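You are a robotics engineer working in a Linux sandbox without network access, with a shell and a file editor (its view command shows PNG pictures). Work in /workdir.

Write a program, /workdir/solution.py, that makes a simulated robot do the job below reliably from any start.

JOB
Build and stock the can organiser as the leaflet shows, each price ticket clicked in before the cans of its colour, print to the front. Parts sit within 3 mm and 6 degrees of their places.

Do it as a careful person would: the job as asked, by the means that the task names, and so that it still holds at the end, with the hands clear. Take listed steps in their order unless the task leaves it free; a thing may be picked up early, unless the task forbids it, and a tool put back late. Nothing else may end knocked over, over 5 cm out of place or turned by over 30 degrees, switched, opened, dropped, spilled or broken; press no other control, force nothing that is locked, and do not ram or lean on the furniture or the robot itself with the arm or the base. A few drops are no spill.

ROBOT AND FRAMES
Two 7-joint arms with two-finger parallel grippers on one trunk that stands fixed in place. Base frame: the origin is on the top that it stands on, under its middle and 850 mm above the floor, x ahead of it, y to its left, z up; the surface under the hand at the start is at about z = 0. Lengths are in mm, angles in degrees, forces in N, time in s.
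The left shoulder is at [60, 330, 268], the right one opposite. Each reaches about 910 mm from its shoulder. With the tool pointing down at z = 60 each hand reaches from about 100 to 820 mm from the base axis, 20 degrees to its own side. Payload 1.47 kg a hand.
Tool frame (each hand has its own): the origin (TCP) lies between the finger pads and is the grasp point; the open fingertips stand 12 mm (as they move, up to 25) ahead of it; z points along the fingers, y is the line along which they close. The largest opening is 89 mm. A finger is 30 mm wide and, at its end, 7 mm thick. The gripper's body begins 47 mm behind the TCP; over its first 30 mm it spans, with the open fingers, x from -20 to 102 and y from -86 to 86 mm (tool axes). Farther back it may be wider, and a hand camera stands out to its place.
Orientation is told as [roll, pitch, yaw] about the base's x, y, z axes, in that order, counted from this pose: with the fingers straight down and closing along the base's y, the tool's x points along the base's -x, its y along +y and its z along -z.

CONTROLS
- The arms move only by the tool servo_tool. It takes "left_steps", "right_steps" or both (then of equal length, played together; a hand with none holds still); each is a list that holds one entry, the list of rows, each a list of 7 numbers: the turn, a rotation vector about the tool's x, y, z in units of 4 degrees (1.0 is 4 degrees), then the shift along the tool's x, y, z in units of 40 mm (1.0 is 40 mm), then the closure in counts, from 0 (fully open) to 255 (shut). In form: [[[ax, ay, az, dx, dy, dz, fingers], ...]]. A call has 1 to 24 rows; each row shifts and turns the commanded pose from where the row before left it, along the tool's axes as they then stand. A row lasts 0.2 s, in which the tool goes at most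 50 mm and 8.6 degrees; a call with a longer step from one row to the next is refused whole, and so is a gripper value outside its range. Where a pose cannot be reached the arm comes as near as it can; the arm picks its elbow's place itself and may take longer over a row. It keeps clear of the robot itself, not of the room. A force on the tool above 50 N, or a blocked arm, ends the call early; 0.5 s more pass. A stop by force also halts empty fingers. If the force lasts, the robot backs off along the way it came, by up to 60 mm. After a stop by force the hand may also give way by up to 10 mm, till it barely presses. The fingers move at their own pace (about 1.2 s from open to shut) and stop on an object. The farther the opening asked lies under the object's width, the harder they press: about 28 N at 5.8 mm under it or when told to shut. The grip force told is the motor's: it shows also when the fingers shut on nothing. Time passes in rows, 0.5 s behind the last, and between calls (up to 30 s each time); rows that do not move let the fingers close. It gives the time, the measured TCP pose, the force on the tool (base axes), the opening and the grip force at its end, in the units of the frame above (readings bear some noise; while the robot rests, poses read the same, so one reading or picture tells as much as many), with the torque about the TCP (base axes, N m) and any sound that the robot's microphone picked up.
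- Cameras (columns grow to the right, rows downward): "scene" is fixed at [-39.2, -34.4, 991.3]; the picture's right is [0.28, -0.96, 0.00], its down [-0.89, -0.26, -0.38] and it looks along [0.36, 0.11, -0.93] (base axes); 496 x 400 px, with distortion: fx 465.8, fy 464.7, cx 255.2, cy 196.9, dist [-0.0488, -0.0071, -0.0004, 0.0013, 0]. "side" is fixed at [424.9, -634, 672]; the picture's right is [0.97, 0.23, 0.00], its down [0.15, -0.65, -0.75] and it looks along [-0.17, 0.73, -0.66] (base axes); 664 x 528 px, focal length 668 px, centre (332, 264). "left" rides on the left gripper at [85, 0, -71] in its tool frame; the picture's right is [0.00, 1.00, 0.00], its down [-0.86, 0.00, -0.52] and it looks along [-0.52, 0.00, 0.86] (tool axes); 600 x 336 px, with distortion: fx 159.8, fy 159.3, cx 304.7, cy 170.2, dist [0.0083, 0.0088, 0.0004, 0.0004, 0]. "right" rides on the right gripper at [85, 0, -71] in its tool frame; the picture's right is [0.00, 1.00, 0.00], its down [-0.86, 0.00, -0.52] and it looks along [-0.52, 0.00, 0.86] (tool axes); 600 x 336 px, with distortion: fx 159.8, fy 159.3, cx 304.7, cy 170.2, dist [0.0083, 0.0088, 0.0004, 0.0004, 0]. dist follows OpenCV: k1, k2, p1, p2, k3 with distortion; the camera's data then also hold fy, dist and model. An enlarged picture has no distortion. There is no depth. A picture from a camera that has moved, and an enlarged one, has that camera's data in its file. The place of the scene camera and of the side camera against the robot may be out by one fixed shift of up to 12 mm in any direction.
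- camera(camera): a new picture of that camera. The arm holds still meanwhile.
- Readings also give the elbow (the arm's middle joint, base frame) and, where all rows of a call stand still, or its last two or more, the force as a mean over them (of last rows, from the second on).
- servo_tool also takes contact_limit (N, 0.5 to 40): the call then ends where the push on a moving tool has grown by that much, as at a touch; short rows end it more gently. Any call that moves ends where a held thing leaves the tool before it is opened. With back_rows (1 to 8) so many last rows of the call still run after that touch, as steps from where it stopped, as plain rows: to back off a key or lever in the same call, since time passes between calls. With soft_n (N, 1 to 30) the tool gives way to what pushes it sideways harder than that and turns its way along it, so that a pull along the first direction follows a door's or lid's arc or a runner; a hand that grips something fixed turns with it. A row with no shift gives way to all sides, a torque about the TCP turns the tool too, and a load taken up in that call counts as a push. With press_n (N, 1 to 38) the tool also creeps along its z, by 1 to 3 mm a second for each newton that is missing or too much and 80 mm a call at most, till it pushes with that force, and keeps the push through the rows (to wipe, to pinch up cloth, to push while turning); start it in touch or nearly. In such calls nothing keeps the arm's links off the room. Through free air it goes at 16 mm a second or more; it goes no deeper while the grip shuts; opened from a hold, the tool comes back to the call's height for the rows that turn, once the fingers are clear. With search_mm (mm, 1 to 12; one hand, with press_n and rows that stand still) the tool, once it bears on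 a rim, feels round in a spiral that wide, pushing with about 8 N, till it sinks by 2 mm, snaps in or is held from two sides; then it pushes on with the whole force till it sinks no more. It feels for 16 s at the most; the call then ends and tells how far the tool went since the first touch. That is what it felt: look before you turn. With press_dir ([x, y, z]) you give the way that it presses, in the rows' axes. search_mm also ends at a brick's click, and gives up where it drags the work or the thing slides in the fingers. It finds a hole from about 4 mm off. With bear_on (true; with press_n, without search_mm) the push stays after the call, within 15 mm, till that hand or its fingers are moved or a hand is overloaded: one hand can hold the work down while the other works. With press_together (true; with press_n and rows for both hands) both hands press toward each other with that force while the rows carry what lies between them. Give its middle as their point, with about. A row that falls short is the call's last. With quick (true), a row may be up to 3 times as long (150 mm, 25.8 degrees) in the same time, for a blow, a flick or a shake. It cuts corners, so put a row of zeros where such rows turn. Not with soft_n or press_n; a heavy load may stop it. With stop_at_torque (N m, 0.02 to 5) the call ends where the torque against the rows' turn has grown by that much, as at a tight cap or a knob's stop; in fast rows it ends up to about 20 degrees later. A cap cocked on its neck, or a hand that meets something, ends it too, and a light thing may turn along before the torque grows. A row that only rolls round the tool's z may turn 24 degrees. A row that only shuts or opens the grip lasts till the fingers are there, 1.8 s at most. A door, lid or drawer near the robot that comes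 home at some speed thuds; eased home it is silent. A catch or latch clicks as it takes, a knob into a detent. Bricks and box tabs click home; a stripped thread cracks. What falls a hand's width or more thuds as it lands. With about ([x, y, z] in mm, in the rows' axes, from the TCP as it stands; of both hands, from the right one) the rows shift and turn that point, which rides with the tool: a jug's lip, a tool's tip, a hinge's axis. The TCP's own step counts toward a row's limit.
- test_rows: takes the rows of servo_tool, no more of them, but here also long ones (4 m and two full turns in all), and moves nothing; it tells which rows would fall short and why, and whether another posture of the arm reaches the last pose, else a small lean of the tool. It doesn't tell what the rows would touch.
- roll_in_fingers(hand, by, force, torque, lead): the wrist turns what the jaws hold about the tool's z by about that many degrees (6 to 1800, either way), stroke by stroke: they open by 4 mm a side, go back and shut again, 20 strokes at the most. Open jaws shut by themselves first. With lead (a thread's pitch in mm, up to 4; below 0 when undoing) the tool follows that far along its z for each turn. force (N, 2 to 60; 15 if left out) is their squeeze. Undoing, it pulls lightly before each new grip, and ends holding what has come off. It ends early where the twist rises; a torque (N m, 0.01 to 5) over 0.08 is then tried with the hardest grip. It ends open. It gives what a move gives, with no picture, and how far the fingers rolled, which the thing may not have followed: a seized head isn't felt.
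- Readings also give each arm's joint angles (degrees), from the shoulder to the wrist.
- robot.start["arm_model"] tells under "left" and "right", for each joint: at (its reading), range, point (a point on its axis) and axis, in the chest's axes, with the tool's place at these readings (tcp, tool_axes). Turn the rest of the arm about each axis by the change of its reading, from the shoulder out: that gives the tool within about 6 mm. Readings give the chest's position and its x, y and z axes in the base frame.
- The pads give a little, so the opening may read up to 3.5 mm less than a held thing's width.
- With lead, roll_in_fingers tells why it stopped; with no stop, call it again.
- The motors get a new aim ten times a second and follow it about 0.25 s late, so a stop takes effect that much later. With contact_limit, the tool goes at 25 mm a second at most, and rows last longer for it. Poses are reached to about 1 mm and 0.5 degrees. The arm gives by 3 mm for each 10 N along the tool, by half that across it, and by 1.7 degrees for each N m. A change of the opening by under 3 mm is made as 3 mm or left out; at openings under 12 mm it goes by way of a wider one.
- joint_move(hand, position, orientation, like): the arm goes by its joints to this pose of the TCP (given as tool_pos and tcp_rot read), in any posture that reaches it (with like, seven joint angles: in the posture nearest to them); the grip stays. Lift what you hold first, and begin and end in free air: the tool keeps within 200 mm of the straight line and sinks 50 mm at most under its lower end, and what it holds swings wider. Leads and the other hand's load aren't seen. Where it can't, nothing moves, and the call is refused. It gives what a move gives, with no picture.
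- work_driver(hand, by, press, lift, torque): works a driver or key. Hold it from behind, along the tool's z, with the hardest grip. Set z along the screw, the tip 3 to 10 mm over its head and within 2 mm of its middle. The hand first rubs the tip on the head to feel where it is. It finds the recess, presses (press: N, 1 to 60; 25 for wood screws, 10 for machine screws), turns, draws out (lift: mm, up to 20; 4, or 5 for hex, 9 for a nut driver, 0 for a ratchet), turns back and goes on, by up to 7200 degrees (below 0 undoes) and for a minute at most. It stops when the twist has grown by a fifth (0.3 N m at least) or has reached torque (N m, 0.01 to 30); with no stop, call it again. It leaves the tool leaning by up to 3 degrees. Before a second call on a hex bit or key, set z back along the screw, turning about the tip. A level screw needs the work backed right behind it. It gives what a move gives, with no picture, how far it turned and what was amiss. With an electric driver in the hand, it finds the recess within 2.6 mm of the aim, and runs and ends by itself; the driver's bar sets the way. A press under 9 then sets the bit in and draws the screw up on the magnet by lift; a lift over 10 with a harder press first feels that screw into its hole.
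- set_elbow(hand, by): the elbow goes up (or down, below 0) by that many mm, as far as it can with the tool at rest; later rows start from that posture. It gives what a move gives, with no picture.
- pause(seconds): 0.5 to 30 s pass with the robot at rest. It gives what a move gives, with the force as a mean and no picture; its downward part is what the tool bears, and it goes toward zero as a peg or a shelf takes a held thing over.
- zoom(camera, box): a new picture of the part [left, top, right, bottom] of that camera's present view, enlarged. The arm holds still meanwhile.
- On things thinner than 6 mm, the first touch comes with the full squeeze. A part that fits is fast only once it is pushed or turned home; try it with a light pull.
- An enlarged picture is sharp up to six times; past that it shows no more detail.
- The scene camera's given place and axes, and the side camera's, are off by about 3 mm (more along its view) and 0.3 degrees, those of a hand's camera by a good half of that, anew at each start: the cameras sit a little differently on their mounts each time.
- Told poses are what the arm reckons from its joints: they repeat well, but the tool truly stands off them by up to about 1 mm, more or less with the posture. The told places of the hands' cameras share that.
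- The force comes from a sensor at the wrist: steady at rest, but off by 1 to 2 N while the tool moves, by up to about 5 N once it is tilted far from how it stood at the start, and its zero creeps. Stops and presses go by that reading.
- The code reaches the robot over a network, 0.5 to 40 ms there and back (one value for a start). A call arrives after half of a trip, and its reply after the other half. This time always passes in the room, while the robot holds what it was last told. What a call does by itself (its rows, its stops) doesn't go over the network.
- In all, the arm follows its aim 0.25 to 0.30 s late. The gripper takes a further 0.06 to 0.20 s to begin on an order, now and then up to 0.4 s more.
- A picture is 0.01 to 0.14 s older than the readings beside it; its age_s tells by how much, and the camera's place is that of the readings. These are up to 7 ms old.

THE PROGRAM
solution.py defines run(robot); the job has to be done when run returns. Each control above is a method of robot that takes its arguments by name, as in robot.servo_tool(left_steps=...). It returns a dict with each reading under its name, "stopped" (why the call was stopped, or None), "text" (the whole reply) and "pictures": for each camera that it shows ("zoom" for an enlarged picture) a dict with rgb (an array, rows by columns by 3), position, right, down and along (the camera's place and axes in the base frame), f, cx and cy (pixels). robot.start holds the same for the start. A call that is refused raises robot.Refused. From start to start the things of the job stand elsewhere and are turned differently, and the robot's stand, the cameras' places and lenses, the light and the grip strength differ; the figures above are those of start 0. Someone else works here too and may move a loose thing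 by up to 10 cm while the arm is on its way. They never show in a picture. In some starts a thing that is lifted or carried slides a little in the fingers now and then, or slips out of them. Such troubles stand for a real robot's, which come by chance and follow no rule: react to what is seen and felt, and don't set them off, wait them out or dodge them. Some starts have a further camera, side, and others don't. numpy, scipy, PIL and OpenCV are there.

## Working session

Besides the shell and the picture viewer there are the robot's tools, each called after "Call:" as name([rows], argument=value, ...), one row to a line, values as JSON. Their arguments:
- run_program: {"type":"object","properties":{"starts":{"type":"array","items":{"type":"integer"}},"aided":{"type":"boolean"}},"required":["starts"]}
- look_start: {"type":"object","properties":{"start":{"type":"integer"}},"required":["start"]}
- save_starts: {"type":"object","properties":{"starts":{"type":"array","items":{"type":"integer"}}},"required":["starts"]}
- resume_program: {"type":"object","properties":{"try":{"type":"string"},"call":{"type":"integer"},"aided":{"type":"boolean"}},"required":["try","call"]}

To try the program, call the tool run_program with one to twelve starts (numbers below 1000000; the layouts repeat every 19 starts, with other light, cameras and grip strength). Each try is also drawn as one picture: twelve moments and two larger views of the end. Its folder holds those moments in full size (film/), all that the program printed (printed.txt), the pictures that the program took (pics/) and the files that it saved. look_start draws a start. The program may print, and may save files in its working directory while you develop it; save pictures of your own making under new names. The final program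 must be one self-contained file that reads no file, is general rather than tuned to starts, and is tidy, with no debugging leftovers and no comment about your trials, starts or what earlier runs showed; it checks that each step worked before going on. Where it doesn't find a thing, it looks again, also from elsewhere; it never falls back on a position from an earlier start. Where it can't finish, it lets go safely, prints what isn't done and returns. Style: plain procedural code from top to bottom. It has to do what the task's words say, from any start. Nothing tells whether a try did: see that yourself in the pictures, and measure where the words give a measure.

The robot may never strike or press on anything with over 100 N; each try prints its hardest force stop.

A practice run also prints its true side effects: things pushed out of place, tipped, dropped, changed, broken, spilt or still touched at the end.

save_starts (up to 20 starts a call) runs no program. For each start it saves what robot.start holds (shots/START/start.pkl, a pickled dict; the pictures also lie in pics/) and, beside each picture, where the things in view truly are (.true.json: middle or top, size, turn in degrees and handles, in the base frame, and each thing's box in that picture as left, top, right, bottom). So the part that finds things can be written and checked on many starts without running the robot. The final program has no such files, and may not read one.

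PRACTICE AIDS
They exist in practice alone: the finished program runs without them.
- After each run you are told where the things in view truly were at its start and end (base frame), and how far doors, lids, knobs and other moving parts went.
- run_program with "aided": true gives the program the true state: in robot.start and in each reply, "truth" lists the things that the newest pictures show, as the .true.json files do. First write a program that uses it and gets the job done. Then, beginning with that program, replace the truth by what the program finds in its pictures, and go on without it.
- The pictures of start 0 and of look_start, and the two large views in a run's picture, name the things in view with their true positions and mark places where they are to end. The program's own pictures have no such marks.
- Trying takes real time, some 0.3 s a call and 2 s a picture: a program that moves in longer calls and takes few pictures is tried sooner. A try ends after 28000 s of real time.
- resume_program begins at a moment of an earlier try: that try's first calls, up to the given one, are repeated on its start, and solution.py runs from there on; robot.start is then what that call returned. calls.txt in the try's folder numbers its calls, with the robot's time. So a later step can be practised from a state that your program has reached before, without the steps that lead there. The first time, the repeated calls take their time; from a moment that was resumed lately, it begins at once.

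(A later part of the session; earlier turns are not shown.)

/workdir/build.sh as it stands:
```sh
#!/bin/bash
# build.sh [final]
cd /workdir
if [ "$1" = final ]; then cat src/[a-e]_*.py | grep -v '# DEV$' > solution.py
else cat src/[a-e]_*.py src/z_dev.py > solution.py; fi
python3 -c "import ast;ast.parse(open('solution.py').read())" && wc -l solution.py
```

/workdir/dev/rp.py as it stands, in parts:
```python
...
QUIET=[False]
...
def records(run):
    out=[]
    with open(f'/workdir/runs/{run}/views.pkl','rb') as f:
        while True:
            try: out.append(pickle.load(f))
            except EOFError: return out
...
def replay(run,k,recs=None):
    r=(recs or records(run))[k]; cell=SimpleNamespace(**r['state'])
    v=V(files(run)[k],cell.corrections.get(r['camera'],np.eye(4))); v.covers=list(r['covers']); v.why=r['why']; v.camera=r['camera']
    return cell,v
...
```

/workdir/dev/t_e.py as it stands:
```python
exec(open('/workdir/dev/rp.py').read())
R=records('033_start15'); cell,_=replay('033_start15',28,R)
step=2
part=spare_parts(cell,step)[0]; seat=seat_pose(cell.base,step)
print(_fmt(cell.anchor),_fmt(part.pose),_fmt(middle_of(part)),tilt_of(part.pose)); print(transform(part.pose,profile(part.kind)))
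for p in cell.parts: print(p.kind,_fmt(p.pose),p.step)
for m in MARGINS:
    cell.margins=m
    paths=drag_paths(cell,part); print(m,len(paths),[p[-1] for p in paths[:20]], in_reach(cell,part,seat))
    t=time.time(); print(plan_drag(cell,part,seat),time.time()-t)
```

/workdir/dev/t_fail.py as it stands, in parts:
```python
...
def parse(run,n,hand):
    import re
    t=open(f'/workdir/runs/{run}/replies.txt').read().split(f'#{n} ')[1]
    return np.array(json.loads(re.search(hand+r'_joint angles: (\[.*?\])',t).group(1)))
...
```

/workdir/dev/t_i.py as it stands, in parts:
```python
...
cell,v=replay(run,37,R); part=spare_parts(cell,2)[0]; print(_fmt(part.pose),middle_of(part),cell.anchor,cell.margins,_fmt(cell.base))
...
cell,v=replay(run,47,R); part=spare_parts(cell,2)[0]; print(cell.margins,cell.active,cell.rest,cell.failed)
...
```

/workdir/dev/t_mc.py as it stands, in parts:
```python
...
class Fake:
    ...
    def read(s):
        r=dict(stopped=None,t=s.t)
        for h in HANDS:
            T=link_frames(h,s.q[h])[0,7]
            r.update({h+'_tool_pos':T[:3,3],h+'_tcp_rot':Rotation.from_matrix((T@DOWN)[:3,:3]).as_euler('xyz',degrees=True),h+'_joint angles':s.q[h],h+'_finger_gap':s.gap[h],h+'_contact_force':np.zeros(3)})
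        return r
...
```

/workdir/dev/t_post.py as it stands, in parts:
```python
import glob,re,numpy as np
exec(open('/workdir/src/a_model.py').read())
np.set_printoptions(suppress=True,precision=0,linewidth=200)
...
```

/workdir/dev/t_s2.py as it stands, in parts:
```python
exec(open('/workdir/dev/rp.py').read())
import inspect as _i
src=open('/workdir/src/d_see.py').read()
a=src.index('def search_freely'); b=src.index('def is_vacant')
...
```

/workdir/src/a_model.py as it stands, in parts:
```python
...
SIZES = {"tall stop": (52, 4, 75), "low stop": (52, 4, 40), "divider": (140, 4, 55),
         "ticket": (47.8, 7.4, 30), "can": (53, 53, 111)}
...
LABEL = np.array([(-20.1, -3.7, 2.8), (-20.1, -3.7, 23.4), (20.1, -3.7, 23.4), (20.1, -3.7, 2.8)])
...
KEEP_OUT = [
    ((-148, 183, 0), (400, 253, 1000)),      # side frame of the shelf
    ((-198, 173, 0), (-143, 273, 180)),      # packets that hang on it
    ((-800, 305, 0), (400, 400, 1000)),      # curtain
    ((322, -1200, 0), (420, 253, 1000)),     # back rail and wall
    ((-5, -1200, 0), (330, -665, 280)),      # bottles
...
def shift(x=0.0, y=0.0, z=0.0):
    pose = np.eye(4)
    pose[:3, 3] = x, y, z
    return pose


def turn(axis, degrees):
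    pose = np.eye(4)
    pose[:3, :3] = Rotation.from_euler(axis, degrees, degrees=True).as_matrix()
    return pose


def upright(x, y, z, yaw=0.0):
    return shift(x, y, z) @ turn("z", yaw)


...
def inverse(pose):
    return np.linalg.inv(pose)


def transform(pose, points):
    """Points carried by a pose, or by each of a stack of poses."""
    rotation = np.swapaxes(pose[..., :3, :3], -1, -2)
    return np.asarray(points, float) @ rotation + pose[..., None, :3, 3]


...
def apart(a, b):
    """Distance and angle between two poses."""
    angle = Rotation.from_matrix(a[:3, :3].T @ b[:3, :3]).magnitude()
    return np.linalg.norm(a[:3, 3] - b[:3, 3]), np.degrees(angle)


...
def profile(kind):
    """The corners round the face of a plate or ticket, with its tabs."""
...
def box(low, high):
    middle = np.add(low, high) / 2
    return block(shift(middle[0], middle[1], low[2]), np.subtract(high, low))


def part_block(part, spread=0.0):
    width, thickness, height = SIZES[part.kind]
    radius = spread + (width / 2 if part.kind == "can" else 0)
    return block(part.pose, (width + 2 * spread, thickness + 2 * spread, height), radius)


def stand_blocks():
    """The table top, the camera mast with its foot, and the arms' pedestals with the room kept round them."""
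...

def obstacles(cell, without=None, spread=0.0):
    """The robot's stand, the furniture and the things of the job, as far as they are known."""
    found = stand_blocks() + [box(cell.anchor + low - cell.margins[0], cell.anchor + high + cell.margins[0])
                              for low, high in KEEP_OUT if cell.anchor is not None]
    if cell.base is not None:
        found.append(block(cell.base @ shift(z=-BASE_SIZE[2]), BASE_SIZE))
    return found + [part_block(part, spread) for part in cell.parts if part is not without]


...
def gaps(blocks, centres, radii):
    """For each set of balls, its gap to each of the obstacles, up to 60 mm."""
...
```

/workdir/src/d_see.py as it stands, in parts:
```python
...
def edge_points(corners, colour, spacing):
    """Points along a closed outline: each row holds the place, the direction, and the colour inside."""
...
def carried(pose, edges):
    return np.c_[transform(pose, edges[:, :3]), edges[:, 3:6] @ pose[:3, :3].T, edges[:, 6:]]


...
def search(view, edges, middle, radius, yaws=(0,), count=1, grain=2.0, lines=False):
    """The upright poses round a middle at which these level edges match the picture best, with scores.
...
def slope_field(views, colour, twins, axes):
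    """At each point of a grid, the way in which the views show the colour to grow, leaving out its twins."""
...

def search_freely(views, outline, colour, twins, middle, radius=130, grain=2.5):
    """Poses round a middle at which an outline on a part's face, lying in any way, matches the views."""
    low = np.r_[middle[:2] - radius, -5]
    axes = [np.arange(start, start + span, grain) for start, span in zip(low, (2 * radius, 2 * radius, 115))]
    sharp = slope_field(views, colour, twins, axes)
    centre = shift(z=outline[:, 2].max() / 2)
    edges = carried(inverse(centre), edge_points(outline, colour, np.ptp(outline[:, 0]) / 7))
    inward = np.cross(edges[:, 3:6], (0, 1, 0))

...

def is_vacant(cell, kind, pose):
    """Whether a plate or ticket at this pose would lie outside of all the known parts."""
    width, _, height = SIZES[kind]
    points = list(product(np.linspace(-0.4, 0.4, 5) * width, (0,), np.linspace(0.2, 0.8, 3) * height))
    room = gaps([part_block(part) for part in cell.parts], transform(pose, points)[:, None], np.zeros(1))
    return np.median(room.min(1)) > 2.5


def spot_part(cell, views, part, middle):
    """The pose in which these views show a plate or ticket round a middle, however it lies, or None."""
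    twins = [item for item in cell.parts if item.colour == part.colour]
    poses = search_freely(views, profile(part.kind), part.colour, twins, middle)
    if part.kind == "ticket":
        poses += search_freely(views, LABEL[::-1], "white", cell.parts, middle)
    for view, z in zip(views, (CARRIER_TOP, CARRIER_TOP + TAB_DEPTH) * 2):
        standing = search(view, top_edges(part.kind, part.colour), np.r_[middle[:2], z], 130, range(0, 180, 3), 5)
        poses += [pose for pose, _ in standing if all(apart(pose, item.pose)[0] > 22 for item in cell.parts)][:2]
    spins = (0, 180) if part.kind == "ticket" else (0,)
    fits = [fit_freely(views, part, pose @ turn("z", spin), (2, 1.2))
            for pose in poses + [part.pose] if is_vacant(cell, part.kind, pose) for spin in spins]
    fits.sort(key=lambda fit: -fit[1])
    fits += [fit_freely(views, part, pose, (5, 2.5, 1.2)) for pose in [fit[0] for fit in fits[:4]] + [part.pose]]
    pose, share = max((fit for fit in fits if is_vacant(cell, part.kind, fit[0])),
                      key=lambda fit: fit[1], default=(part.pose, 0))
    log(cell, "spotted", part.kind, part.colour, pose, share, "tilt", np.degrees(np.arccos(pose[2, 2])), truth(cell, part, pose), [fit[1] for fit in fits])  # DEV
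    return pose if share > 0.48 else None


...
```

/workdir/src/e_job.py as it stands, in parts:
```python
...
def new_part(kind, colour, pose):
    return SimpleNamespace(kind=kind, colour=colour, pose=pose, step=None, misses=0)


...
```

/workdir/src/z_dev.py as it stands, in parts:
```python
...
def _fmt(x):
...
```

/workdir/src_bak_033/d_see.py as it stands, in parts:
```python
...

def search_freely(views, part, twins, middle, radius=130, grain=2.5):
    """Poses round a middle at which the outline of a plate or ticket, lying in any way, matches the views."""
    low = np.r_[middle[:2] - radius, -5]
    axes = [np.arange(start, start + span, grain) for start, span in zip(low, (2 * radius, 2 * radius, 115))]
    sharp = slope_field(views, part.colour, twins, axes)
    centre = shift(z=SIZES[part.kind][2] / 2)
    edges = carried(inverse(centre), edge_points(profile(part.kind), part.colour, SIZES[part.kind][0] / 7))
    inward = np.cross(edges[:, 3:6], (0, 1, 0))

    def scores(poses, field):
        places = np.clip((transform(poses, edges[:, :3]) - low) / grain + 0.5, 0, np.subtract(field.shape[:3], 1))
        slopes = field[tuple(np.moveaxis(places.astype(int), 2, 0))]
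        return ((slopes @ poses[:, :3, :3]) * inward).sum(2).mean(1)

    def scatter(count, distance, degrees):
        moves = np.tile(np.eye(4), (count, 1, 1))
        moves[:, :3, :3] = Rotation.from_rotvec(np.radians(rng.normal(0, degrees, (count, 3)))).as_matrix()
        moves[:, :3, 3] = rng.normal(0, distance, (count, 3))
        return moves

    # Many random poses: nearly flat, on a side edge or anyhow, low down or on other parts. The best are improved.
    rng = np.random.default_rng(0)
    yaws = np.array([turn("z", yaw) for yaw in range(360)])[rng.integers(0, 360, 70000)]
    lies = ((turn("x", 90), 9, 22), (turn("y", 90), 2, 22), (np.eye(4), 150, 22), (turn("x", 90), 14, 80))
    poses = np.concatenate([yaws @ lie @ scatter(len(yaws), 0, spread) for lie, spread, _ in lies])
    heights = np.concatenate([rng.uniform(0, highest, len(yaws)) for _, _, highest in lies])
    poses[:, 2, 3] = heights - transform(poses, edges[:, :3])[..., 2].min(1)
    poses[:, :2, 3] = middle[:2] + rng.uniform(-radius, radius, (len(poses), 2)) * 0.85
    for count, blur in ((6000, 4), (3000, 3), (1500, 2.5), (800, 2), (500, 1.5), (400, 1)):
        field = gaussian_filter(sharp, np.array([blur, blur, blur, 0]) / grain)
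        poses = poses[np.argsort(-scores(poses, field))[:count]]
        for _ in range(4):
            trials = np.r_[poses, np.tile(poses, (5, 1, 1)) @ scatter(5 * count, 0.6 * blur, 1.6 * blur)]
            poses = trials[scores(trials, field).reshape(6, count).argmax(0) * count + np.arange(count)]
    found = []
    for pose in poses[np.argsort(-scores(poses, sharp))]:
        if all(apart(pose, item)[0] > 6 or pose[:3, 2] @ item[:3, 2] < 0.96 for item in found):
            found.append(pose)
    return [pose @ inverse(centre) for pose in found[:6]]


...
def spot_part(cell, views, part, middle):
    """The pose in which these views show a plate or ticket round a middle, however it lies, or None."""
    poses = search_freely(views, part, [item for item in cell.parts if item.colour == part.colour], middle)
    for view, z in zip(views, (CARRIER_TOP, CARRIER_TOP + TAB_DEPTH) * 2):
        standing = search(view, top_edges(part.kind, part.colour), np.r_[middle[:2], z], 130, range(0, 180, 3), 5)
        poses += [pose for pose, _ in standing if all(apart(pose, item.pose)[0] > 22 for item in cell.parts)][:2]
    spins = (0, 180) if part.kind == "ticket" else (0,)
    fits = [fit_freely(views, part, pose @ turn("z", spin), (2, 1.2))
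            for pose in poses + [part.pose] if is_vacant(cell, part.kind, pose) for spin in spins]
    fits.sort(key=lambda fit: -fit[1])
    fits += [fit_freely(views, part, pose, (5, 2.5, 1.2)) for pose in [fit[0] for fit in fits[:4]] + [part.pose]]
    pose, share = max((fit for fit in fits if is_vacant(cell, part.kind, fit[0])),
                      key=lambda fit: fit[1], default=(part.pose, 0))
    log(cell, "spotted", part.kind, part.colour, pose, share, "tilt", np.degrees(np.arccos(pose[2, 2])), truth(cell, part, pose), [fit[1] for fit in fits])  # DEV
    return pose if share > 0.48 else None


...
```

```bash
cd /workdir && export OMP_NUM_THREADS=1 OPENBLAS_NUM_THREADS=1; python3 - <<'EOF'
def sub(f,a,b):
    s=open(f).read(); assert s.count(a)==1,(f,a,s.count(a)); open(f,'w').write(s.replace(a,b))
D='src/d_see.py'
s=open(D).read()
a=s.index('def search_freely'); b=s.index('def is_vacant')
new='''def search_freely(views, part, twins, middle, radius=130, grain=2.5):
    """Poses round a middle at which the outline of a plate or ticket, lying in any way, matches the views."""
    low = np.r_[middle[:2] - radius, -5]
    axes = [np.arange(start, start + span, grain) for start, span in zip(low, (2 * radius, 2 * radius, 115))]
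    sharp = slope_field(views, part.colour, twins, axes)
    fields = {blur: gaussian_filter(sharp, np.array([blur, blur, blur, 0]) / grain) for blur in (4, 3, 2, 1.4, 1)}
    centre = shift(z=SIZES[part.kind][2] / 2)
    edges = carried(inverse(centre), edge_points(profile(part.kind), part.colour, SIZES[part.kind][0] / 7))
    inward = np.cross(edges[:, 3:6], (0, 1, 0))
    rng, found = np.random.default_rng(0), []

    def scores(poses, field):
        places = np.clip((transform(poses, edges[:, :3]) - low) / grain + 0.5, 0, np.subtract(field.shape[:3], 1))
        slopes = field[tuple(np.moveaxis(places.astype(int), 2, 0))]
        return ((slopes @ poses[:, :3, :3]) * inward).sum(2).mean(1)

    def scatter(count, distance, degrees):
        moves = np.tile(np.eye(4), (count, 1, 1))
        moves[:, :3, :3] = Rotation.from_rotvec(np.radians(rng.normal(0, degrees, (count, 3)))).as_matrix()
        moves[:, :3, 3] = rng.normal(0, distance, (count, 3))
        return moves

    # Many random poses for each way to lie: flat, on a side edge, anyhow, or high up. The best are improved.
    for axis, spread, highest in (("x", 9, 22), ("y", 1, 18), ("z", 150, 22), ("x", 14, 80)):
        poses = np.array([turn("z", yaw) @ turn(axis, 90) for yaw in range(360)])[rng.integers(0, 360, 70000)]
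        poses = poses @ scatter(len(poses), 0, spread)
        poses[:, 2, 3] = rng.uniform(0, highest, len(poses)) - transform(poses, edges[:, :3])[..., 2].min(1)
        poses[:, :2, 3] = middle[:2] + rng.uniform(-radius, radius, (len(poses), 2)) * 0.85
        for count, (blur, field) in zip((1800, 800, 300, 150, 100), fields.items()):
            poses = poses[np.argsort(-scores(poses, field))[:count]]
            for _ in range(5):
                trials = np.tile(poses, (5, 1, 1)) @ scatter(5 * count, 0.6 * blur, min(1.6 * blur, spread))
                trials = np.r_[poses, trials]
                poses = trials[scores(trials, field).reshape(6, count).argmax(0) * count + np.arange(count)]
        enough = len(found) + 3
        for pose in poses[np.argsort(-scores(poses, sharp))]:
            distinct = all(apart(pose, item)[0] > 6 or pose[:3, 2] @ item[:3, 2] < 0.96 for item in found)
            found += [pose] * (distinct and len(found) < enough)
    return [pose @ inverse(centre) for pose in found]


'''
open(D,'w').write(s[:a]+new+s[b:])
sub(D,'''    twins = [item for item in cell.parts if item.colour == part.colour]
    poses = search_freely(views, profile(part.kind), part.colour, twins, middle)
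    if part.kind == "ticket":
        poses += search_freely(views, LABEL[::-1], "white", cell.parts, middle)
''','''    poses = search_freely(views, part, [item for item in cell.parts if item.colour == part.colour], middle)
''')
EOF
cat > dev/t_s3.py <<'EOF'
exec(open('/workdir/dev/rp.py').read())
import re
cases=[]
for f in sorted(glob.glob('/workdir/runs/03[23]_start*/log.txt')+glob.glob('/workdir/runs/027_start*/log.txt')):
    L=open(f).read().split('\n'); n=0
    for i,l in enumerate(L):
        m=re.search(r' v(\d+) LOST (.*) (\w+) <(\S+) (\S+) (\S+)\|(\S+)> (None|\((\S+) (\S+) \S+\))',l)
        if not m or m[2]=='can': continue
        nx=next((x for x in L[i+1:i+4] if ' spotted ' in x and 'base' not in x),None)
        if not nx: continue
        s=re.search(r' v(\d+) spotted .* <(\S+) (\S+) (\S+)\|\S+> (\S+)',nx)
        mid=(float(m[9]),float(m[10])) if m[9] else (float(m[4]),float(m[5]))
        n+=1
        if n<=6: cases.append((f.split('/')[-2],int(m[1])+(m[8]=='None'),int(s[1]),m[2],m[3],upright(*map(float,m.group(4,5,6,7))),mid,tuple(map(float,s.group(2,3,4,5)))))
QUIET[0]=True
RR={}
got=[]
def log(cell,*it,verbose=False):
    if it[0]=='spotted': got[:]=[it]
for run,a,b,kind,colour,old,mid,was in cases[int(sys.argv[1])::2]:
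    if run not in RR: RR={run:records(run)}
    cv=[replay(run,k,RR[run]) for k in range(a+1,b+1)]
    cell=cv[-1][0]; views=[v for _,v in cv]
    if len(views)<2: continue
    t=time.time()
    spot_part(cell,views,new_part(kind,colour,old),np.r_[mid,16])
    it=got[0]; d=np.linalg.norm(it[3][:3,3]-was[:3])
    print(run,b,kind,colour,'was %.2f now %.2f d %.0f'%(was[3],it[4],d),'%.0fs'%(time.time()-t),(_fmt(it[3])+' '+str(it[7])) if d>4 else '',flush=True)
EOF
(python3 dev/t_s3.py 0 > /tmp/s0.txt 2>&1 &); timeout 570 python3 dev/t_s3.py 1 > /tmp/s1.txt 2>&1; sort /tmp/s0.txt /tmp/s1.txt | cut -c1-170; pgrep -f t_s3
```

```text
027_start0 53 low stop green was 0.90 now 0.90 d 0 8s 
027_start0 76 divider white was 0.98 now 0.98 d 0 10s 
027_start11 55 divider white was 0.92 now 0.92 d 0 11s 
027_start11 84 ticket orange was 0.58 now 0.59 d 28 12s <203.0 -220.5 28.9|93.4> 
027_start14 108 ticket black was 0.50 now 0.42 d 24 10s <295.0 -7.4 18.8|179.8> 
027_start14 41 low stop green was 0.87 now 0.88 d 0 8s 
027_start14 64 divider white was 0.93 now 0.93 d 0 10s 
027_start14 73 divider white was 0.84 now 0.29 d 383 10s <435.5 11.6 4.1|91.3> 
027_start14 98 ticket black was 0.37 now 0.39 d 1 11s 
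027_start15 29 tall stop red was 0.90 now 0.91 d 0 7s 
027_start15 36 tall stop red was 0.89 now 0.89 d 0 7s 
027_start15 59 low stop green was 0.92 now 0.93 d 0 7s 
027_start15 69 divider white was 0.95 now 0.95 d 0 9s 
027_start4 36 tall stop red was 0.78 now 0.81 d 0 8s 
027_start4 58 low stop green was 0.41 now 0.39 d 21 8s <196.5 275.6 18.7|148.1> 
027_start4 71 low stop green was 0.83 now 0.83 d 0 8s 
027_start4 77 low stop green was 0.77 now 0.76 d 0 7s 
027_start4 83 low stop green was 0.79 now 0.79 d 0 7s 
027_start4 93 divider white was 0.93 now 0.93 d 0 8s 
027_start7 42 low stop green was 0.86 now 0.86 d 0 7s 
032_start0 114 ticket blue was 0.74 now 0.74 d 0 13s 
032_start0 136 ticket orange was 0.84 now 0.84 d 0 10s 
032_start0 149 ticket black was 0.46 now 0.48 d 13 12s <218.4 134.4 32.8|-2.6> true d(12.7 -4.5 -11.7) yaw 11 tilt 90
032_start0 39 tall stop red was 0.92 now 0.92 d 0 7s 
032_start0 56 low stop green was 0.96 now 0.95 d 0 8s 
032_start0 77 divider white was 0.63 now 0.38 d 196 8s <133.4 104.0 1.3|90.7> 
032_start12 116 low stop green was 0.83 now 0.81 d 0 7s 
032_start12 137 divider white was 0.50 now 0.90 d 101 11s <275.2 191.8 75.1|126.4> true d(-0.40 -0.10 -0.60) yaw 0 tilt 90
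032_start12 161 ticket black was 0.47 now 0.48 d 1 10s 
032_start12 29 tall stop red was 0.45 now 0.58 d 55 8s <132.7 703.4 16.8|87.2> 
032_start15 29 tall stop red was 0.92 now 0.91 d 0 8s 
032_start15 45 low stop green was 0.82 now 0.82 d 0 7s 
032_start15 50 low stop green was 0.88 now 0.88 d 0 7s 
032_start15 55 low stop green was 0.93 now 0.93 d 1 6s 
032_start15 60 low stop green was 0.84 now 0.88 d 1 7s 
032_start15 65 low stop green was 0.92 now 0.92 d 0 6s 
032_start18 36 tall stop red was 0.85 now 0.85 d 0 11s 
032_start18 41 tall stop red was 0.86 now 0.89 d 0 8s 
032_start18 46 tall stop red was 0.88 now 0.88 d 0 7s 
032_start18 60 low stop green was 0.78 now 0.79 d 0 10s 
032_start18 81 divider white was 0.58 now 0.68 d 87 10s <259.2 69.5 46.4|-101.4> true d(1.9 0.50 2.6) yaw 0 tilt 87
032_start18 92 divider white was 0.81 now 0.81 d 0 10s 
032_start4 34 tall stop red was 0.79 now 0.79 d 0 8s 
032_start4 39 tall stop red was 0.69 now 0.71 d 0 10s 
032_start4 44 tall stop red was 0.70 now 0.70 d 0 8s 
032_start4 49 tall stop red was 0.81 now 0.82 d 0 9s 
032_start4 54 tall stop red was 0.82 now 0.82 d 0 8s 
032_start4 59 tall stop red was 0.75 now 0.75 d 1 8s 
032_start7 36 tall stop red was 0.91 now 0.91 d 0 9s 
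032_start7 53 low stop green was 0.85 now 0.87 d 0 7s 
032_start7 74 divider white was 0.48 now 0.84 d 86 10s <342.9 129.2 64.1|4.9> true d(-0.10 -0.80 0.10) yaw 0 tilt 90
032_start7 90 ticket orange was 0.83 now 0.82 d 0 9s 
033_start0 34 tall stop red was 0.93 now 0.93 d 0 6s 
033_start0 49 tall stop red was 0.87 now 0.86 d 0 7s 
033_start0 58 low stop green was 0.68 now 0.67 d 0 7s 
033_start0 85 divider white was 0.91 now 0.91 d 0 8s 
033_start12 105 ticket orange was 0.83 now 0.83 d 0 18s 
033_start12 47 low stop green was 0.93 now 0.93 d 0 7s 
033_start12 54 low stop green was 0.89 now 0.88 d 0 7s 
033_start12 59 low stop green was 0.91 now 0.90 d 0 7s 
033_start12 64 low stop green was 0.94 now 0.95 d 0 7s 
033_start12 82 divider white was 0.96 now 0.97 d 0 8s 
033_start15 20 tall stop red was 0.95 now 0.95 d 0 7s 
033_start15 33 low stop green was 0.92 now 0.92 d 0 8s 
033_start15 62 divider white was 0.92 now 0.92 d 0 7s 
033_start15 67 divider white was 0.92 now 0.92 d 0 11s 
033_start18 107 ticket black was 0.41 now 0.57 d 21 16s <195.4 -232.3 38.3|-33.0> 
033_start18 36 tall stop red was 0.90 now 0.91 d 0 7s 
033_start18 41 tall stop red was 0.81 now 0.82 d 0 7s 
033_start18 58 low stop green was 0.89 now 0.88 d 0 6s 
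033_start18 81 divider white was 0.82 now 0.80 d 0 9s 
033_start18 88 divider white was 0.87 now 0.87 d 0 10s 
033_start4 30 tall stop red was 0.85 now 0.86 d 0 7s 
033_start4 39 tall stop red was 0.67 now 0.66 d 0 9s 
033_start4 55 low stop green was 0.83 now 0.84 d 0 8s 
033_start4 64 low stop green was 0.94 now 0.93 d 0 8s 
033_start4 69 low stop green was 0.75 now 0.75 d 0 8s 
033_start4 82 divider white was 0.96 now 0.96 d 0 9s 
033_start7 31 tall stop red was 0.77 now 0.78 d 0 10s 
033_start7 50 low stop green was 0.67 now 0.66 d 0 9s 
033_start7 59 low stop green was 0.84 now 0.83 d 1 8s 
033_start7 78 divider white was 0.90 now 0.89 d 0 7s 
033_start7 97 ticket orange was 0.93 now 0.91 d 0 12s 
```

```bash
cd /workdir && export OMP_NUM_THREADS=1 OPENBLAS_NUM_THREADS=1; python3 - <<'EOF'
def sub(f,a,b):
    s=open(f).read(); assert s.count(a)==1,(f,a,s.count(a)); open(f,'w').write(s.replace(a,b))
A='src/a_model.py'; D='src/d_see.py'
sub(A,'''def obstacles(cell, without=None, spread=0.0):
    """The robot's stand, the furniture and the things of the job, as far as they are known."""
    found = stand_blocks() + [box(cell.anchor + low - cell.margins[0], cell.anchor + high + cell.margins[0])
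                              for low, high in KEEP_OUT if cell.anchor is not None]
''','''def furniture_blocks(cell, margin=0):
    return [box(cell.anchor + low - margin, cell.anchor + high + margin)
            for low, high in KEEP_OUT if cell.anchor is not None]


def obstacles(cell, without=None, spread=0.0):
    """The robot's stand, the furniture and the things of the job, as far as they are known."""
    found = stand_blocks() + furniture_blocks(cell, cell.margins[0])
''')
sub(D,'''would lie outside of all the known parts."""''','''would lie outside of the furniture and the known parts."""''')
sub(D,'''    room = gaps([part_block(part) for part in cell.parts], transform(pose, points)[:, None], np.zeros(1))
''','''    blocks = furniture_blocks(cell) + [part_block(part) for part in cell.parts]
    room = gaps(blocks, transform(pose, points)[:, None], np.zeros(1))
''')
EOF
grep -B3 -A2 'v73 spotted' runs/027_start14/log.txt | cut -c1-170; python3 dev/t_e.py 2>&1 | sed 's/np.int64//g' | tail -12 | cut -c1-250; python3 dev/t_d.py 2>&1 | grep -v 'drag path' | cut -c1-200
```

```text
 517 #375 v69   meeting 0.60 <425.9 88.0 373.1|-39.2> (-14.9 -6.7 0.48 121.2 66.6 108.9 81.6) (69.1 -7.7 4.4 95.2 -41.3 80.6 93.8)
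 527 #379 v69 SLIPPED OUT ()
 527 #379 v69 LOST divider white <405.3 392.8 17.3|-8.3> (425.8 87.4 373.5) ()
 543 #392 v73 spotted divider white <404.5 393.5 18.6|-7.0> 0.84 tilt 90.7 true d(1.2 -1.2 -0.30) yaw 0 tilt 90 (0.82 0.63 0.57 0.54 0.54 0.53 0.42 0.42 0.36 0.29 0.24 0.
 543 #392 v73 8 divider white left lean (fallen 0.00 1 55 8.0 4) cost 22.6 None
 562 #397 v74   seen <405.7 393.0 18.5|-7.0> 0.92 (1.3 0.19) 90.7 true d(0.10 -0.70 -0.20) yaw 0 tilt 90
       [ -0.43,   0.25,  -0.87,  29.52],
       [ -0.31,  -0.94,  -0.11,  44.36],
       [  0.  ,   0.  ,   0.  ,   1.  ]]), posture=array([-61.96, -20.96,   8.76, 156.66,  24.08,  27.57, 136.9 ]), cost=np.float64(10.038091938594837), path=[(0, 0), ((-12), (-12)), ((-24), (-24))], stopover=None, lean='drag') 0.9179565906524658
(3, 18) 8 [((-24), (0)), ((-24), (-12)), ((24), (0)), ((-24), (-24)), ((-36), (0)), ((-36), (-12)), ((36), (0)), ((-48), (0))] True
  drag path ((0 0) (-12 0) (-24 -12)) (left 0.00)
namespace(part=namespace(kind='tall stop', colour='red', pose=array([[  0.72,  -0.03,   0.69, 281.13],
       [  0.67,   0.27,  -0.69, 667.64],
       [ -0.17,   0.96,   0.21,   5.36],
       [  0.  ,   0.  ,   0.  ,   1.  ]]), step=None, misses=0), hand='left', grasp=array([[-0.22, -0.96,  0.17, -4.54],
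       [-0.25, -0.11, -0.96, 25.88],
       [ 0.94, -0.26, -0.21, 72.75],
       [ 0.  ,  0.  ,  0.  ,  1.  ]]), posture=array([ -49.63,   -8.5 ,    2.14,  138.91,    0.42,   49.58, -107.78]), cost=np.float64(5.814108382169059), path=[(0, 0), ((-12), (0)), ((-24), (-12))], stopover=None, lean='drag') 0.5834307670593262
027_start0 9 (355.3 184.7 19.9) ('left', 'drag', np.float64(2.25111781759686), (15, 22), '<355.3 184.7 46.8|-120.0>') 0.7 s
027_start4 9 (329.5 628.7 14.3) ('left', 'drag', np.float64(6.852426394435959), (15, 22), '<334.4 610.8 47.1|-180.0>') 0.5 s
027_start7 5 (161.0 424.6 11.1) ('left', 'drag', np.float64(5.054756829744186), (15, 22), '<183.1 436.9 47.9|-180.0>') 2.3 s
027_start15 9 (387.0 643.0 11.9) ('left', 'drag', np.float64(5.274845538119509), (15, 22), '<388.6 625.3 49.1|-150.0>') 0.6 s
221 2 (239.9 595.7 12.3) ('left', 'drag', np.float64(12.853958977803114), (15, 22), '<263.1 573.8 46.3|-120.0>') 3.3 s
209 3 (20.7 241.5 2.0) ('left', 'drag', np.float64(4.157768571232864), (15, 22), '<3.9 229.4 32.7|-180.0>') 1.6 s
```

```bash
cd /workdir && ./build.sh && cat dev/x_drop4.py >> solution.py && python3 -c "import ast;ast.parse(open('solution.py').read())"
```

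```text
2289 solution.py
```

Call:
run_program(starts=[0,4,15,18,1,6,13,17], aided=true)

```text
start 0: the program ran to its end; ended at 1784 s after 1096 calls; force stops 0; side effects: none; picture: runs/034_start0/film.png
truly, at the start (base frame, mm): organiser base middle [287.0, 57.0, 9.0], turned -89.0 degrees; lane divider middle [355.0, 391.0, 39.0], turned 0.0 degrees; lane divider middle [355.0, 335.0, 39.0], turned 0.0 degrees; lane divider middle [355.0, 279.0, 39.0], turned 0.0 degrees; lane divider middle [355.0, 223.0, 39.0], turned 0.0 degrees; low stop middle [205.0, 379.0, 31.0], turned -90.0 degrees; low stop middle [205.0, 307.0, 31.0], turned -90.0 degrees; low stop middle [205.0, 235.0, 31.0], turned -90.0 degrees; tall stop middle [250.0, 379.0, 49.0], turned -90.0 degrees; tall stop middle [250.0, 307.0, 49.0], turned -90.0 degrees; tall stop middle [250.0, 235.0, 49.0], turned -90.0 degrees; stout can middle [285.0, -274.0, 72.0], turned 4.0 degrees; stout can middle [375.0, -124.0, 72.0], turned -21.0 degrees; pale ale can middle [276.0, -130.0, 72.0], turned 29.0 degrees; pale ale can middle [380.0, -196.0, 72.0], turned 4.0 degrees; pilsner can middle [280.0, -202.0, 72.0], turned 54.0 degrees
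truly, at the end (base frame, mm): organiser base middle [287.0, 57.0, 9.0], turned -89.0 degrees; lane divider middle [296.0, -42.0, 41.0], turned -180.0 degrees; lane divider middle [295.0, 24.0, 41.0], turned 0.0 degrees; lane divider middle [294.0, 156.0, 41.0], turned 0.0 degrees; lane divider middle [294.0, 90.0, 41.0], turned 0.0 degrees; low stop middle [233.0, -9.0, 33.0], turned 90.0 degrees; low stop middle [232.0, 57.0, 33.0], turned -89.0 degrees; low stop middle [232.0, 122.0, 33.0], turned -89.0 degrees; tall stop middle [349.0, 57.0, 51.0], turned -90.0 degrees; tall stop middle [348.0, 124.0, 51.0], turned 90.0 degrees; tall stop middle [349.0, -8.0, 51.0], turned -90.0 degrees; stout can middle [284.0, -275.0, 72.0], turned 4.0 degrees; stout can middle [374.0, -125.0, 72.0], turned -21.0 degrees; pale ale can middle [274.0, -134.0, 72.0], turned 29.0 degrees; pale ale can middle [379.0, -197.0, 72.0], turned 4.0 degrees; pilsner can middle [279.0, -204.0, 72.0], turned 54.0 degrees
open [16]

start 4: the program ran to its end; ended at 762 s after 546 calls; force stops 0; side effects: none; picture: runs/034_start4/film.png
truly, at the start (base frame, mm): organiser base middle [259.0, 265.0, 9.0], turned -88.0 degrees; lane divider middle [355.0, 591.0, 39.0], turned 0.0 degrees; lane divider middle [355.0, 535.0, 39.0], turned 0.0 degrees; lane divider middle [355.0, 479.0, 39.0], turned 0.0 degrees; lane divider middle [355.0, 423.0, 39.0], turned 0.0 degrees; low stop middle [205.0, 579.0, 31.0], turned -90.0 degrees; low stop middle [205.0, 507.0, 31.0], turned -90.0 degrees; low stop middle [205.0, 435.0, 31.0], turned -90.0 degrees; tall stop middle [250.0, 579.0, 49.0], turned -90.0 degrees; tall stop middle [250.0, 507.0, 49.0], turned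 -90.0 degrees; tall stop middle [250.0, 435.0, 49.0], turned -90.0 degrees; stout can middle [280.0, -79.0, 72.0], turned 0.0 degrees; stout can middle [364.0, 76.0, 72.0], turned -8.0 degrees; pale ale can middle [280.0, 65.0, 72.0], turned 25.0 degrees; pale ale can middle [380.0, -7.0, 72.0], turned 0.0 degrees; pilsner can middle [280.0, -7.0, 72.0], turned 50.0 degrees
truly, at the end (base frame, mm): organiser base middle [329.0, 263.0, 9.0], turned -89.0 degrees; lane divider middle [339.0, 165.0, 41.0], turned -179.0 degrees; lane divider middle [337.0, 230.0, 41.0], turned 1.0 degrees; lane divider middle [336.0, 296.0, 41.0], turned 1.0 degrees; lane divider middle [334.0, 363.0, 41.0], turned 1.0 degrees; low stop middle [276.0, 197.0, 33.0], turned -89.0 degrees; low stop middle [275.0, 262.0, 33.0], turned -89.0 degrees; low stop middle [273.0, 328.0, 33.0], turned -89.0 degrees; tall stop middle [391.0, 264.0, 51.0], turned -89.0 degrees; tall stop middle [396.0, 199.0, 51.0], turned -89.0 degrees; tall stop middle [389.0, 330.0, 51.0], turned -89.0 degrees; stout can middle [280.0, -79.0, 72.0], turned 0.0 degrees; stout can middle [364.0, 76.0, 72.0], turned -8.0 degrees; pale ale can middle [280.0, 65.0, 72.0], turned 25.0 degrees; pale ale can middle [380.0, -7.0, 72.0], turned 0.0 degrees; pilsner can middle [280.0, -7.0, 72.0], turned 50.0 degrees
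open []

start 15: the program ran to its end; ended at 790 s after 531 calls; force stops 0; side effects: none; picture: runs/034_start15/film.png
truly, at the start (base frame, mm): organiser base middle [357.0, 263.0, 9.0], turned -91.0 degrees; lane divider middle [396.0, 597.0, 39.0], turned 1.0 degrees; lane divider middle [397.0, 541.0, 39.0], turned 1.0 degrees; lane divider middle [399.0, 485.0, 39.0], turned 1.0 degrees; lane divider middle [400.0, 429.0, 39.0], turned 1.0 degrees; low stop middle [246.0, 582.0, 31.0], turned -89.0 degrees; low stop middle [248.0, 510.0, 31.0], turned -89.0 degrees; low stop middle [250.0, 438.0, 31.0], turned -89.0 degrees; tall stop middle [291.0, 583.0, 49.0], turned -89.0 degrees; tall stop middle [293.0, 511.0, 49.0], turned -89.0 degrees; tall stop middle [295.0, 439.0, 49.0], turned -89.0 degrees; stout can middle [324.0, -71.0, 72.0], turned -5.0 degrees; stout can middle [435.0, 64.0, 72.0], turned -30.0 degrees; pale ale can middle [335.0, 72.0, 72.0], turned 20.0 degrees; pale ale can middle [429.0, -7.0, 72.0], turned -5.0 degrees; pilsner can middle [330.0, 1.0, 72.0], turned 45.0 degrees
truly, at the end (base frame, mm): organiser base middle [357.0, 263.0, 9.0], turned -91.0 degrees; lane divider middle [363.0, 163.0, 41.0], turned -1.0 degrees; lane divider middle [365.0, 296.0, 41.0], turned 179.0 degrees; lane divider middle [364.0, 229.0, 41.0], turned 179.0 degrees; lane divider middle [367.0, 361.0, 41.0], turned -1.0 degrees; low stop middle [301.0, 198.0, 33.0], turned -91.0 degrees; low stop middle [303.0, 264.0, 33.0], turned 89.0 degrees; low stop middle [304.0, 330.0, 33.0], turned -91.0 degrees; tall stop middle [419.0, 261.0, 51.0], turned -91.0 degrees; tall stop middle [417.0, 195.0, 51.0], turned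 -91.0 degrees; tall stop middle [420.0, 327.0, 51.0], turned -91.0 degrees; stout can middle [324.0, -70.0, 72.0], turned -5.0 degrees; stout can middle [435.0, 65.0, 72.0], turned -30.0 degrees; pale ale can middle [335.0, 73.0, 72.0], turned 20.0 degrees; pale ale can middle [429.0, -7.0, 72.0], turned -5.0 degrees; pilsner can middle [330.0, 2.0, 72.0], turned 45.0 degrees
Stopped: 18 no hand can bring a black ticket to its place
open [18]

start 18: the program ran to its end; ended at 1039 s after 584 calls; force stops 0; side effects: none; picture: runs/034_start18/film.png
truly, at the start (base frame, mm): organiser base middle [233.0, 45.0, 9.0], turned 167.0 degrees; lane divider middle [363.0, 394.0, 39.0], turned -5.0 degrees; lane divider middle [358.0, 339.0, 39.0], turned -5.0 degrees; lane divider middle [353.0, 283.0, 39.0], turned -5.0 degrees; lane divider middle [348.0, 227.0, 39.0], turned -5.0 degrees; low stop middle [213.0, 396.0, 31.0], turned -95.0 degrees; low stop middle [206.0, 324.0, 31.0], turned -95.0 degrees; low stop middle [200.0, 252.0, 31.0], turned -95.0 degrees; tall stop middle [258.0, 392.0, 49.0], turned -95.0 degrees; tall stop middle [251.0, 320.0, 49.0], turned -95.0 degrees; tall stop middle [245.0, 248.0, 49.0], turned -95.0 degrees; stout can middle [278.0, -274.0, 72.0], turned -2.0 degrees; stout can middle [383.0, -134.0, 72.0], turned -27.0 degrees; pale ale can middle [283.0, -130.0, 72.0], turned 23.0 degrees; pale ale can middle [381.0, -205.0, 72.0], turned -2.0 degrees; pilsner can middle [281.0, -202.0, 72.0], turned 48.0 degrees
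truly, at the end (base frame, mm): organiser base middle [233.0, 45.0, 9.0], turned 167.0 degrees; lane divider middle [134.0, 59.0, 41.0], turned -103.0 degrees; lane divider middle [199.0, 44.0, 41.0], turned -103.0 degrees; lane divider middle [263.0, 29.0, 41.0], turned -103.0 degrees; lane divider middle [328.0, 15.0, 41.0], turned -103.0 degrees; low stop middle [180.0, 113.0, 33.0], turned -13.0 degrees; low stop middle [245.0, 98.0, 33.0], turned -13.0 degrees; low stop middle [309.0, 83.0, 33.0], turned 167.0 degrees; tall stop middle [219.0, -16.0, 51.0], turned -13.0 degrees; tall stop middle [154.0, -1.0, 51.0], turned -13.0 degrees; tall stop middle [283.0, -30.0, 51.0], turned -13.0 degrees; stout can middle [278.0, -274.0, 72.0], turned -2.0 degrees; stout can middle [383.0, -133.0, 72.0], turned -27.0 degrees; pale ale can middle [283.0, -130.0, 72.0], turned 23.0 degrees; pale ale can middle [381.0, -205.0, 72.0], turned -2.0 degrees; pilsner can middle [281.0, -202.0, 72.0], turned 48.0 degrees
open [17]

start 1: the program ran to its end; ended at 1514 s after 874 calls; force stops 0; side effects: none; picture: runs/034_start1/film.png
truly, at the start (base frame, mm): organiser base middle [266.0, 48.0, 9.0], turned -94.0 degrees; lane divider middle [347.0, 390.0, 39.0], turned -3.0 degrees; lane divider middle [344.0, 334.0, 39.0], turned -3.0 degrees; lane divider middle [341.0, 278.0, 39.0], turned -3.0 degrees; lane divider middle [338.0, 222.0, 39.0], turned -3.0 degrees; low stop middle [197.0, 386.0, 31.0], turned -93.0 degrees; low stop middle [193.0, 314.0, 31.0], turned -93.0 degrees; low stop middle [189.0, 242.0, 31.0], turned -93.0 degrees; tall stop middle [242.0, 384.0, 49.0], turned -93.0 degrees; tall stop middle [238.0, 312.0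, 49.0], turned -93.0 degrees; tall stop middle [234.0, 240.0, 49.0], turned -93.0 degrees; stout can middle [274.0, -273.0, 72.0], turned 0.0 degrees; stout can middle [382.0, -121.0, 72.0], turned -96.0 degrees; pale ale can middle [273.0, -129.0, 72.0], turned 25.0 degrees; pale ale can middle [373.0, -201.0, 72.0], turned 0.0 degrees; pilsner can middle [273.0, -201.0, 72.0], turned 50.0 degrees
truly, at the end (base frame, mm): organiser base middle [266.0, 48.0, 9.0], turned -94.0 degrees; lane divider middle [267.0, -52.0, 41.0], turned 176.0 degrees; lane divider middle [277.0, 80.0, 41.0], turned -4.0 degrees; lane divider middle [272.0, 14.0, 41.0], turned 176.0 degrees; lane divider middle [338.0, 222.0, 39.0], turned -3.0 degrees; low stop middle [208.0, -14.0, 33.0], turned 86.0 degrees; low stop middle [213.0, 52.0, 33.0], turned -94.0 degrees; low stop middle [217.0, 118.0, 33.0], turned -94.0 degrees; tall stop middle [328.0, 44.0, 51.0], turned -94.0 degrees; tall stop middle [324.0, -22.0, 51.0], turned -94.0 degrees; tall stop middle [301.0, 176.0, 19.0], turned 93.0 degrees; stout can middle [274.0, -273.0, 72.0], turned 0.0 degrees; stout can middle [382.0, -121.0, 72.0], turned -96.0 degrees; pale ale can middle [273.0, -129.0, 72.0], turned 25.0 degrees; pale ale can middle [373.0, -201.0, 72.0], turned 0.0 degrees; pilsner can middle [273.0, -201.0, 72.0], turned 50.0 degrees
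Stopped: 2 the tall stop does not go into its place
Stopped: 9 no hand can bring a white divider to its place
open [2, 9, 17]

start 6: the program ran to its end; ended at 1534 s after 943 calls; force stops 1, the hardest at 79 N; side effects: none; picture: runs/034_start6/film.png
truly, at the start (base frame, mm): organiser base middle [330.0, 260.0, 9.0], turned -94.0 degrees; lane divider middle [416.0, 600.0, 39.0], turned -3.0 degrees; lane divider middle [413.0, 544.0, 39.0], turned -3.0 degrees; lane divider middle [410.0, 488.0, 39.0], turned -3.0 degrees; lane divider middle [407.0, 432.0, 39.0], turned -3.0 degrees; low stop middle [266.0, 596.0, 31.0], turned -93.0 degrees; low stop middle [262.0, 524.0, 31.0], turned -93.0 degrees; low stop middle [258.0, 452.0, 31.0], turned -93.0 degrees; tall stop middle [311.0, 594.0, 49.0], turned -93.0 degrees; tall stop middle [307.0, 522.0, 49.0], turned -93.0 degrees; tall stop middle [303.0, 450.0, 49.0], turned -93.0 degrees; stout can middle [329.0, -74.0, 72.0], turned 3.0 degrees; stout can middle [420.0, 76.0, 72.0], turned -22.0 degrees; pale ale can middle [320.0, 70.0, 72.0], turned 28.0 degrees; pale ale can middle [424.0, 4.0, 72.0], turned 3.0 degrees; pilsner can middle [324.0, -2.0, 72.0], turned 53.0 degrees
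truly, at the end (base frame, mm): organiser base middle [325.0, 241.0, 9.0], turned -96.0 degrees; lane divider middle [324.0, 142.0, 41.0], turned -6.0 degrees; lane divider middle [330.0, 208.0, 41.0], turned 174.0 degrees; lane divider middle [440.0, 602.0, 2.0], turned -4.0 degrees; lane divider middle [336.0, 273.0, 41.0], turned -6.0 degrees; low stop middle [265.0, 181.0, 33.0], turned -96.0 degrees; low stop middle [271.0, 247.0, 33.0], turned -95.0 degrees; low stop middle [278.0, 312.0, 33.0], turned -94.0 degrees; tall stop middle [387.0, 235.0, 51.0], turned -95.0 degrees; tall stop middle [456.0, 345.0, 26.0], turned -106.0 degrees; tall stop middle [381.0, 170.0, 51.0], turned -95.0 degrees; stout can middle [329.0, -74.0, 72.0], turned 3.0 degrees; stout can middle [420.0, 76.0, 72.0], turned -22.0 degrees; pale ale can middle [320.0, 70.0, 72.0], turned 28.0 degrees; pale ale can middle [424.0, 4.0, 72.0], turned 3.0 degrees; pilsner can middle [324.0, -2.0, 72.0], turned 53.0 degrees
Stopped: 2 no hand can bring a red tall stop to its place
open [2, 9, 18]

start 13: the program ran to its end; ended at 2086 s after 1129 calls; force stops 0; side effects: none; picture: runs/034_start13/film.png
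truly, at the start (base frame, mm): organiser base middle [254.0, 233.0, 9.0], turned 8.0 degrees; lane divider middle [355.0, 591.0, 39.0], turned 0.0 degrees; lane divider middle [355.0, 535.0, 39.0], turned 0.0 degrees; lane divider middle [355.0, 479.0, 39.0], turned 0.0 degrees; lane divider middle [355.0, 423.0, 39.0], turned 0.0 degrees; low stop middle [205.0, 579.0, 31.0], turned -90.0 degrees; low stop middle [205.0, 507.0, 31.0], turned -90.0 degrees; low stop middle [205.0, 435.0, 31.0], turned -90.0 degrees; tall stop middle [250.0, 579.0, 49.0], turned -90.0 degrees; tall stop middle [250.0, 507.0, 49.0], turned -90.0 degrees; tall stop middle [250.0, 435.0, 49.0], turned -90.0 degrees; stout can middle [280.0, -79.0, 72.0], turned 0.0 degrees; stout can middle [380.0, 65.0, 72.0], turned -25.0 degrees; pale ale can middle [280.0, 65.0, 72.0], turned 25.0 degrees; pale ale can middle [380.0, -7.0, 72.0], turned 0.0 degrees; pilsner can middle [280.0, -7.0, 72.0], turned 50.0 degrees
truly, at the end (base frame, mm): organiser base middle [254.0, 233.0, 9.0], turned 8.0 degrees; lane divider middle [351.0, 254.0, 41.0], turned -82.0 degrees; lane divider middle [220.0, 237.0, 41.0], turned -82.0 degrees; lane divider middle [285.0, 246.0, 41.0], turned -82.0 degrees; lane divider middle [155.0, 228.0, 41.0], turned 98.0 degrees; low stop middle [450.0, 180.0, 2.0], turned 7.0 degrees; low stop middle [326.0, 188.0, 33.0], turned -172.0 degrees; low stop middle [261.0, 180.0, 33.0], turned -172.0 degrees; tall stop middle [246.0, 294.0, 51.0], turned -172.0 degrees; tall stop middle [311.0, 303.0, 51.0], turned -172.0 degrees; tall stop middle [176.0, 404.0, 2.0], turned -95.0 degrees; stout can middle [280.0, -79.0, 72.0], turned 0.0 degrees; stout can middle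 [380.0, 65.0, 72.0], turned -25.0 degrees; pale ale can middle [280.0, 65.0, 72.0], turned 25.0 degrees; pale ale can middle [380.0, -7.0, 72.0], turned 0.0 degrees; pilsner can middle [280.0, -7.0, 72.0], turned 50.0 degrees
Stopped: 5 no hand can bring a green low stop to its place
Stopped: 18 no hand can bring a black ticket to its place
open [2, 5, 18]

start 17: the program ran to its end; ended at 1551 s after 973 calls; force stops 0; side effects: none; picture: runs/034_start17/film.png
truly, at the start (base frame, mm): organiser base middle [286.0, 256.0, 9.0], turned -90.0 degrees; lane divider middle [355.0, 591.0, 39.0], turned 0.0 degrees; lane divider middle [355.0, 535.0, 39.0], turned 0.0 degrees; lane divider middle [355.0, 479.0, 39.0], turned 0.0 degrees; lane divider middle [355.0, 423.0, 39.0], turned 0.0 degrees; low stop middle [205.0, 579.0, 31.0], turned -90.0 degrees; low stop middle [205.0, 507.0, 31.0], turned -90.0 degrees; low stop middle [205.0, 435.0, 31.0], turned -90.0 degrees; tall stop middle [250.0, 579.0, 49.0], turned -90.0 degrees; tall stop middle [250.0, 507.0, 49.0], turned -90.0 degrees; tall stop middle [250.0, 435.0, 49.0], turned -90.0 degrees; stout can middle [273.0, -70.0, 72.0], turned -4.0 degrees; stout can middle [383.0, 67.0, 72.0], turned -29.0 degrees; pale ale can middle [283.0, 74.0, 72.0], turned 21.0 degrees; pale ale can middle [378.0, -5.0, 72.0], turned -4.0 degrees; pilsner can middle [278.0, 2.0, 72.0], turned 46.0 degrees
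truly, at the end (base frame, mm): organiser base middle [330.0, 256.0, 9.0], turned -90.0 degrees; lane divider middle [337.0, 157.0, 41.0], turned 179.0 degrees; lane divider middle [337.0, 223.0, 41.0], turned 180.0 degrees; lane divider middle [317.0, 634.0, 13.0], turned 23.0 degrees; lane divider middle [337.0, 289.0, 41.0], turned 0.0 degrees; low stop middle [276.0, 322.0, 33.0], turned 90.0 degrees; low stop middle [275.0, 191.0, 33.0], turned -90.0 degrees; low stop middle [276.0, 257.0, 33.0], turned 90.0 degrees; tall stop middle [392.0, 256.0, 51.0], turned -90.0 degrees; tall stop middle [395.0, 190.0, 51.0], turned -90.0 degrees; tall stop middle [396.0, 321.0, 51.0], turned -90.0 degrees; stout can middle [273.0, -70.0, 72.0], turned -4.0 degrees; stout can middle [383.0, 67.0, 72.0], turned -29.0 degrees; pale ale can middle [283.0, 74.0, 72.0], turned 21.0 degrees; pale ale can middle [378.0, -5.0, 72.0], turned -4.0 degrees; pilsner can middle [278.0, 2.0, 72.0], turned 46.0 degrees
open [9]
```

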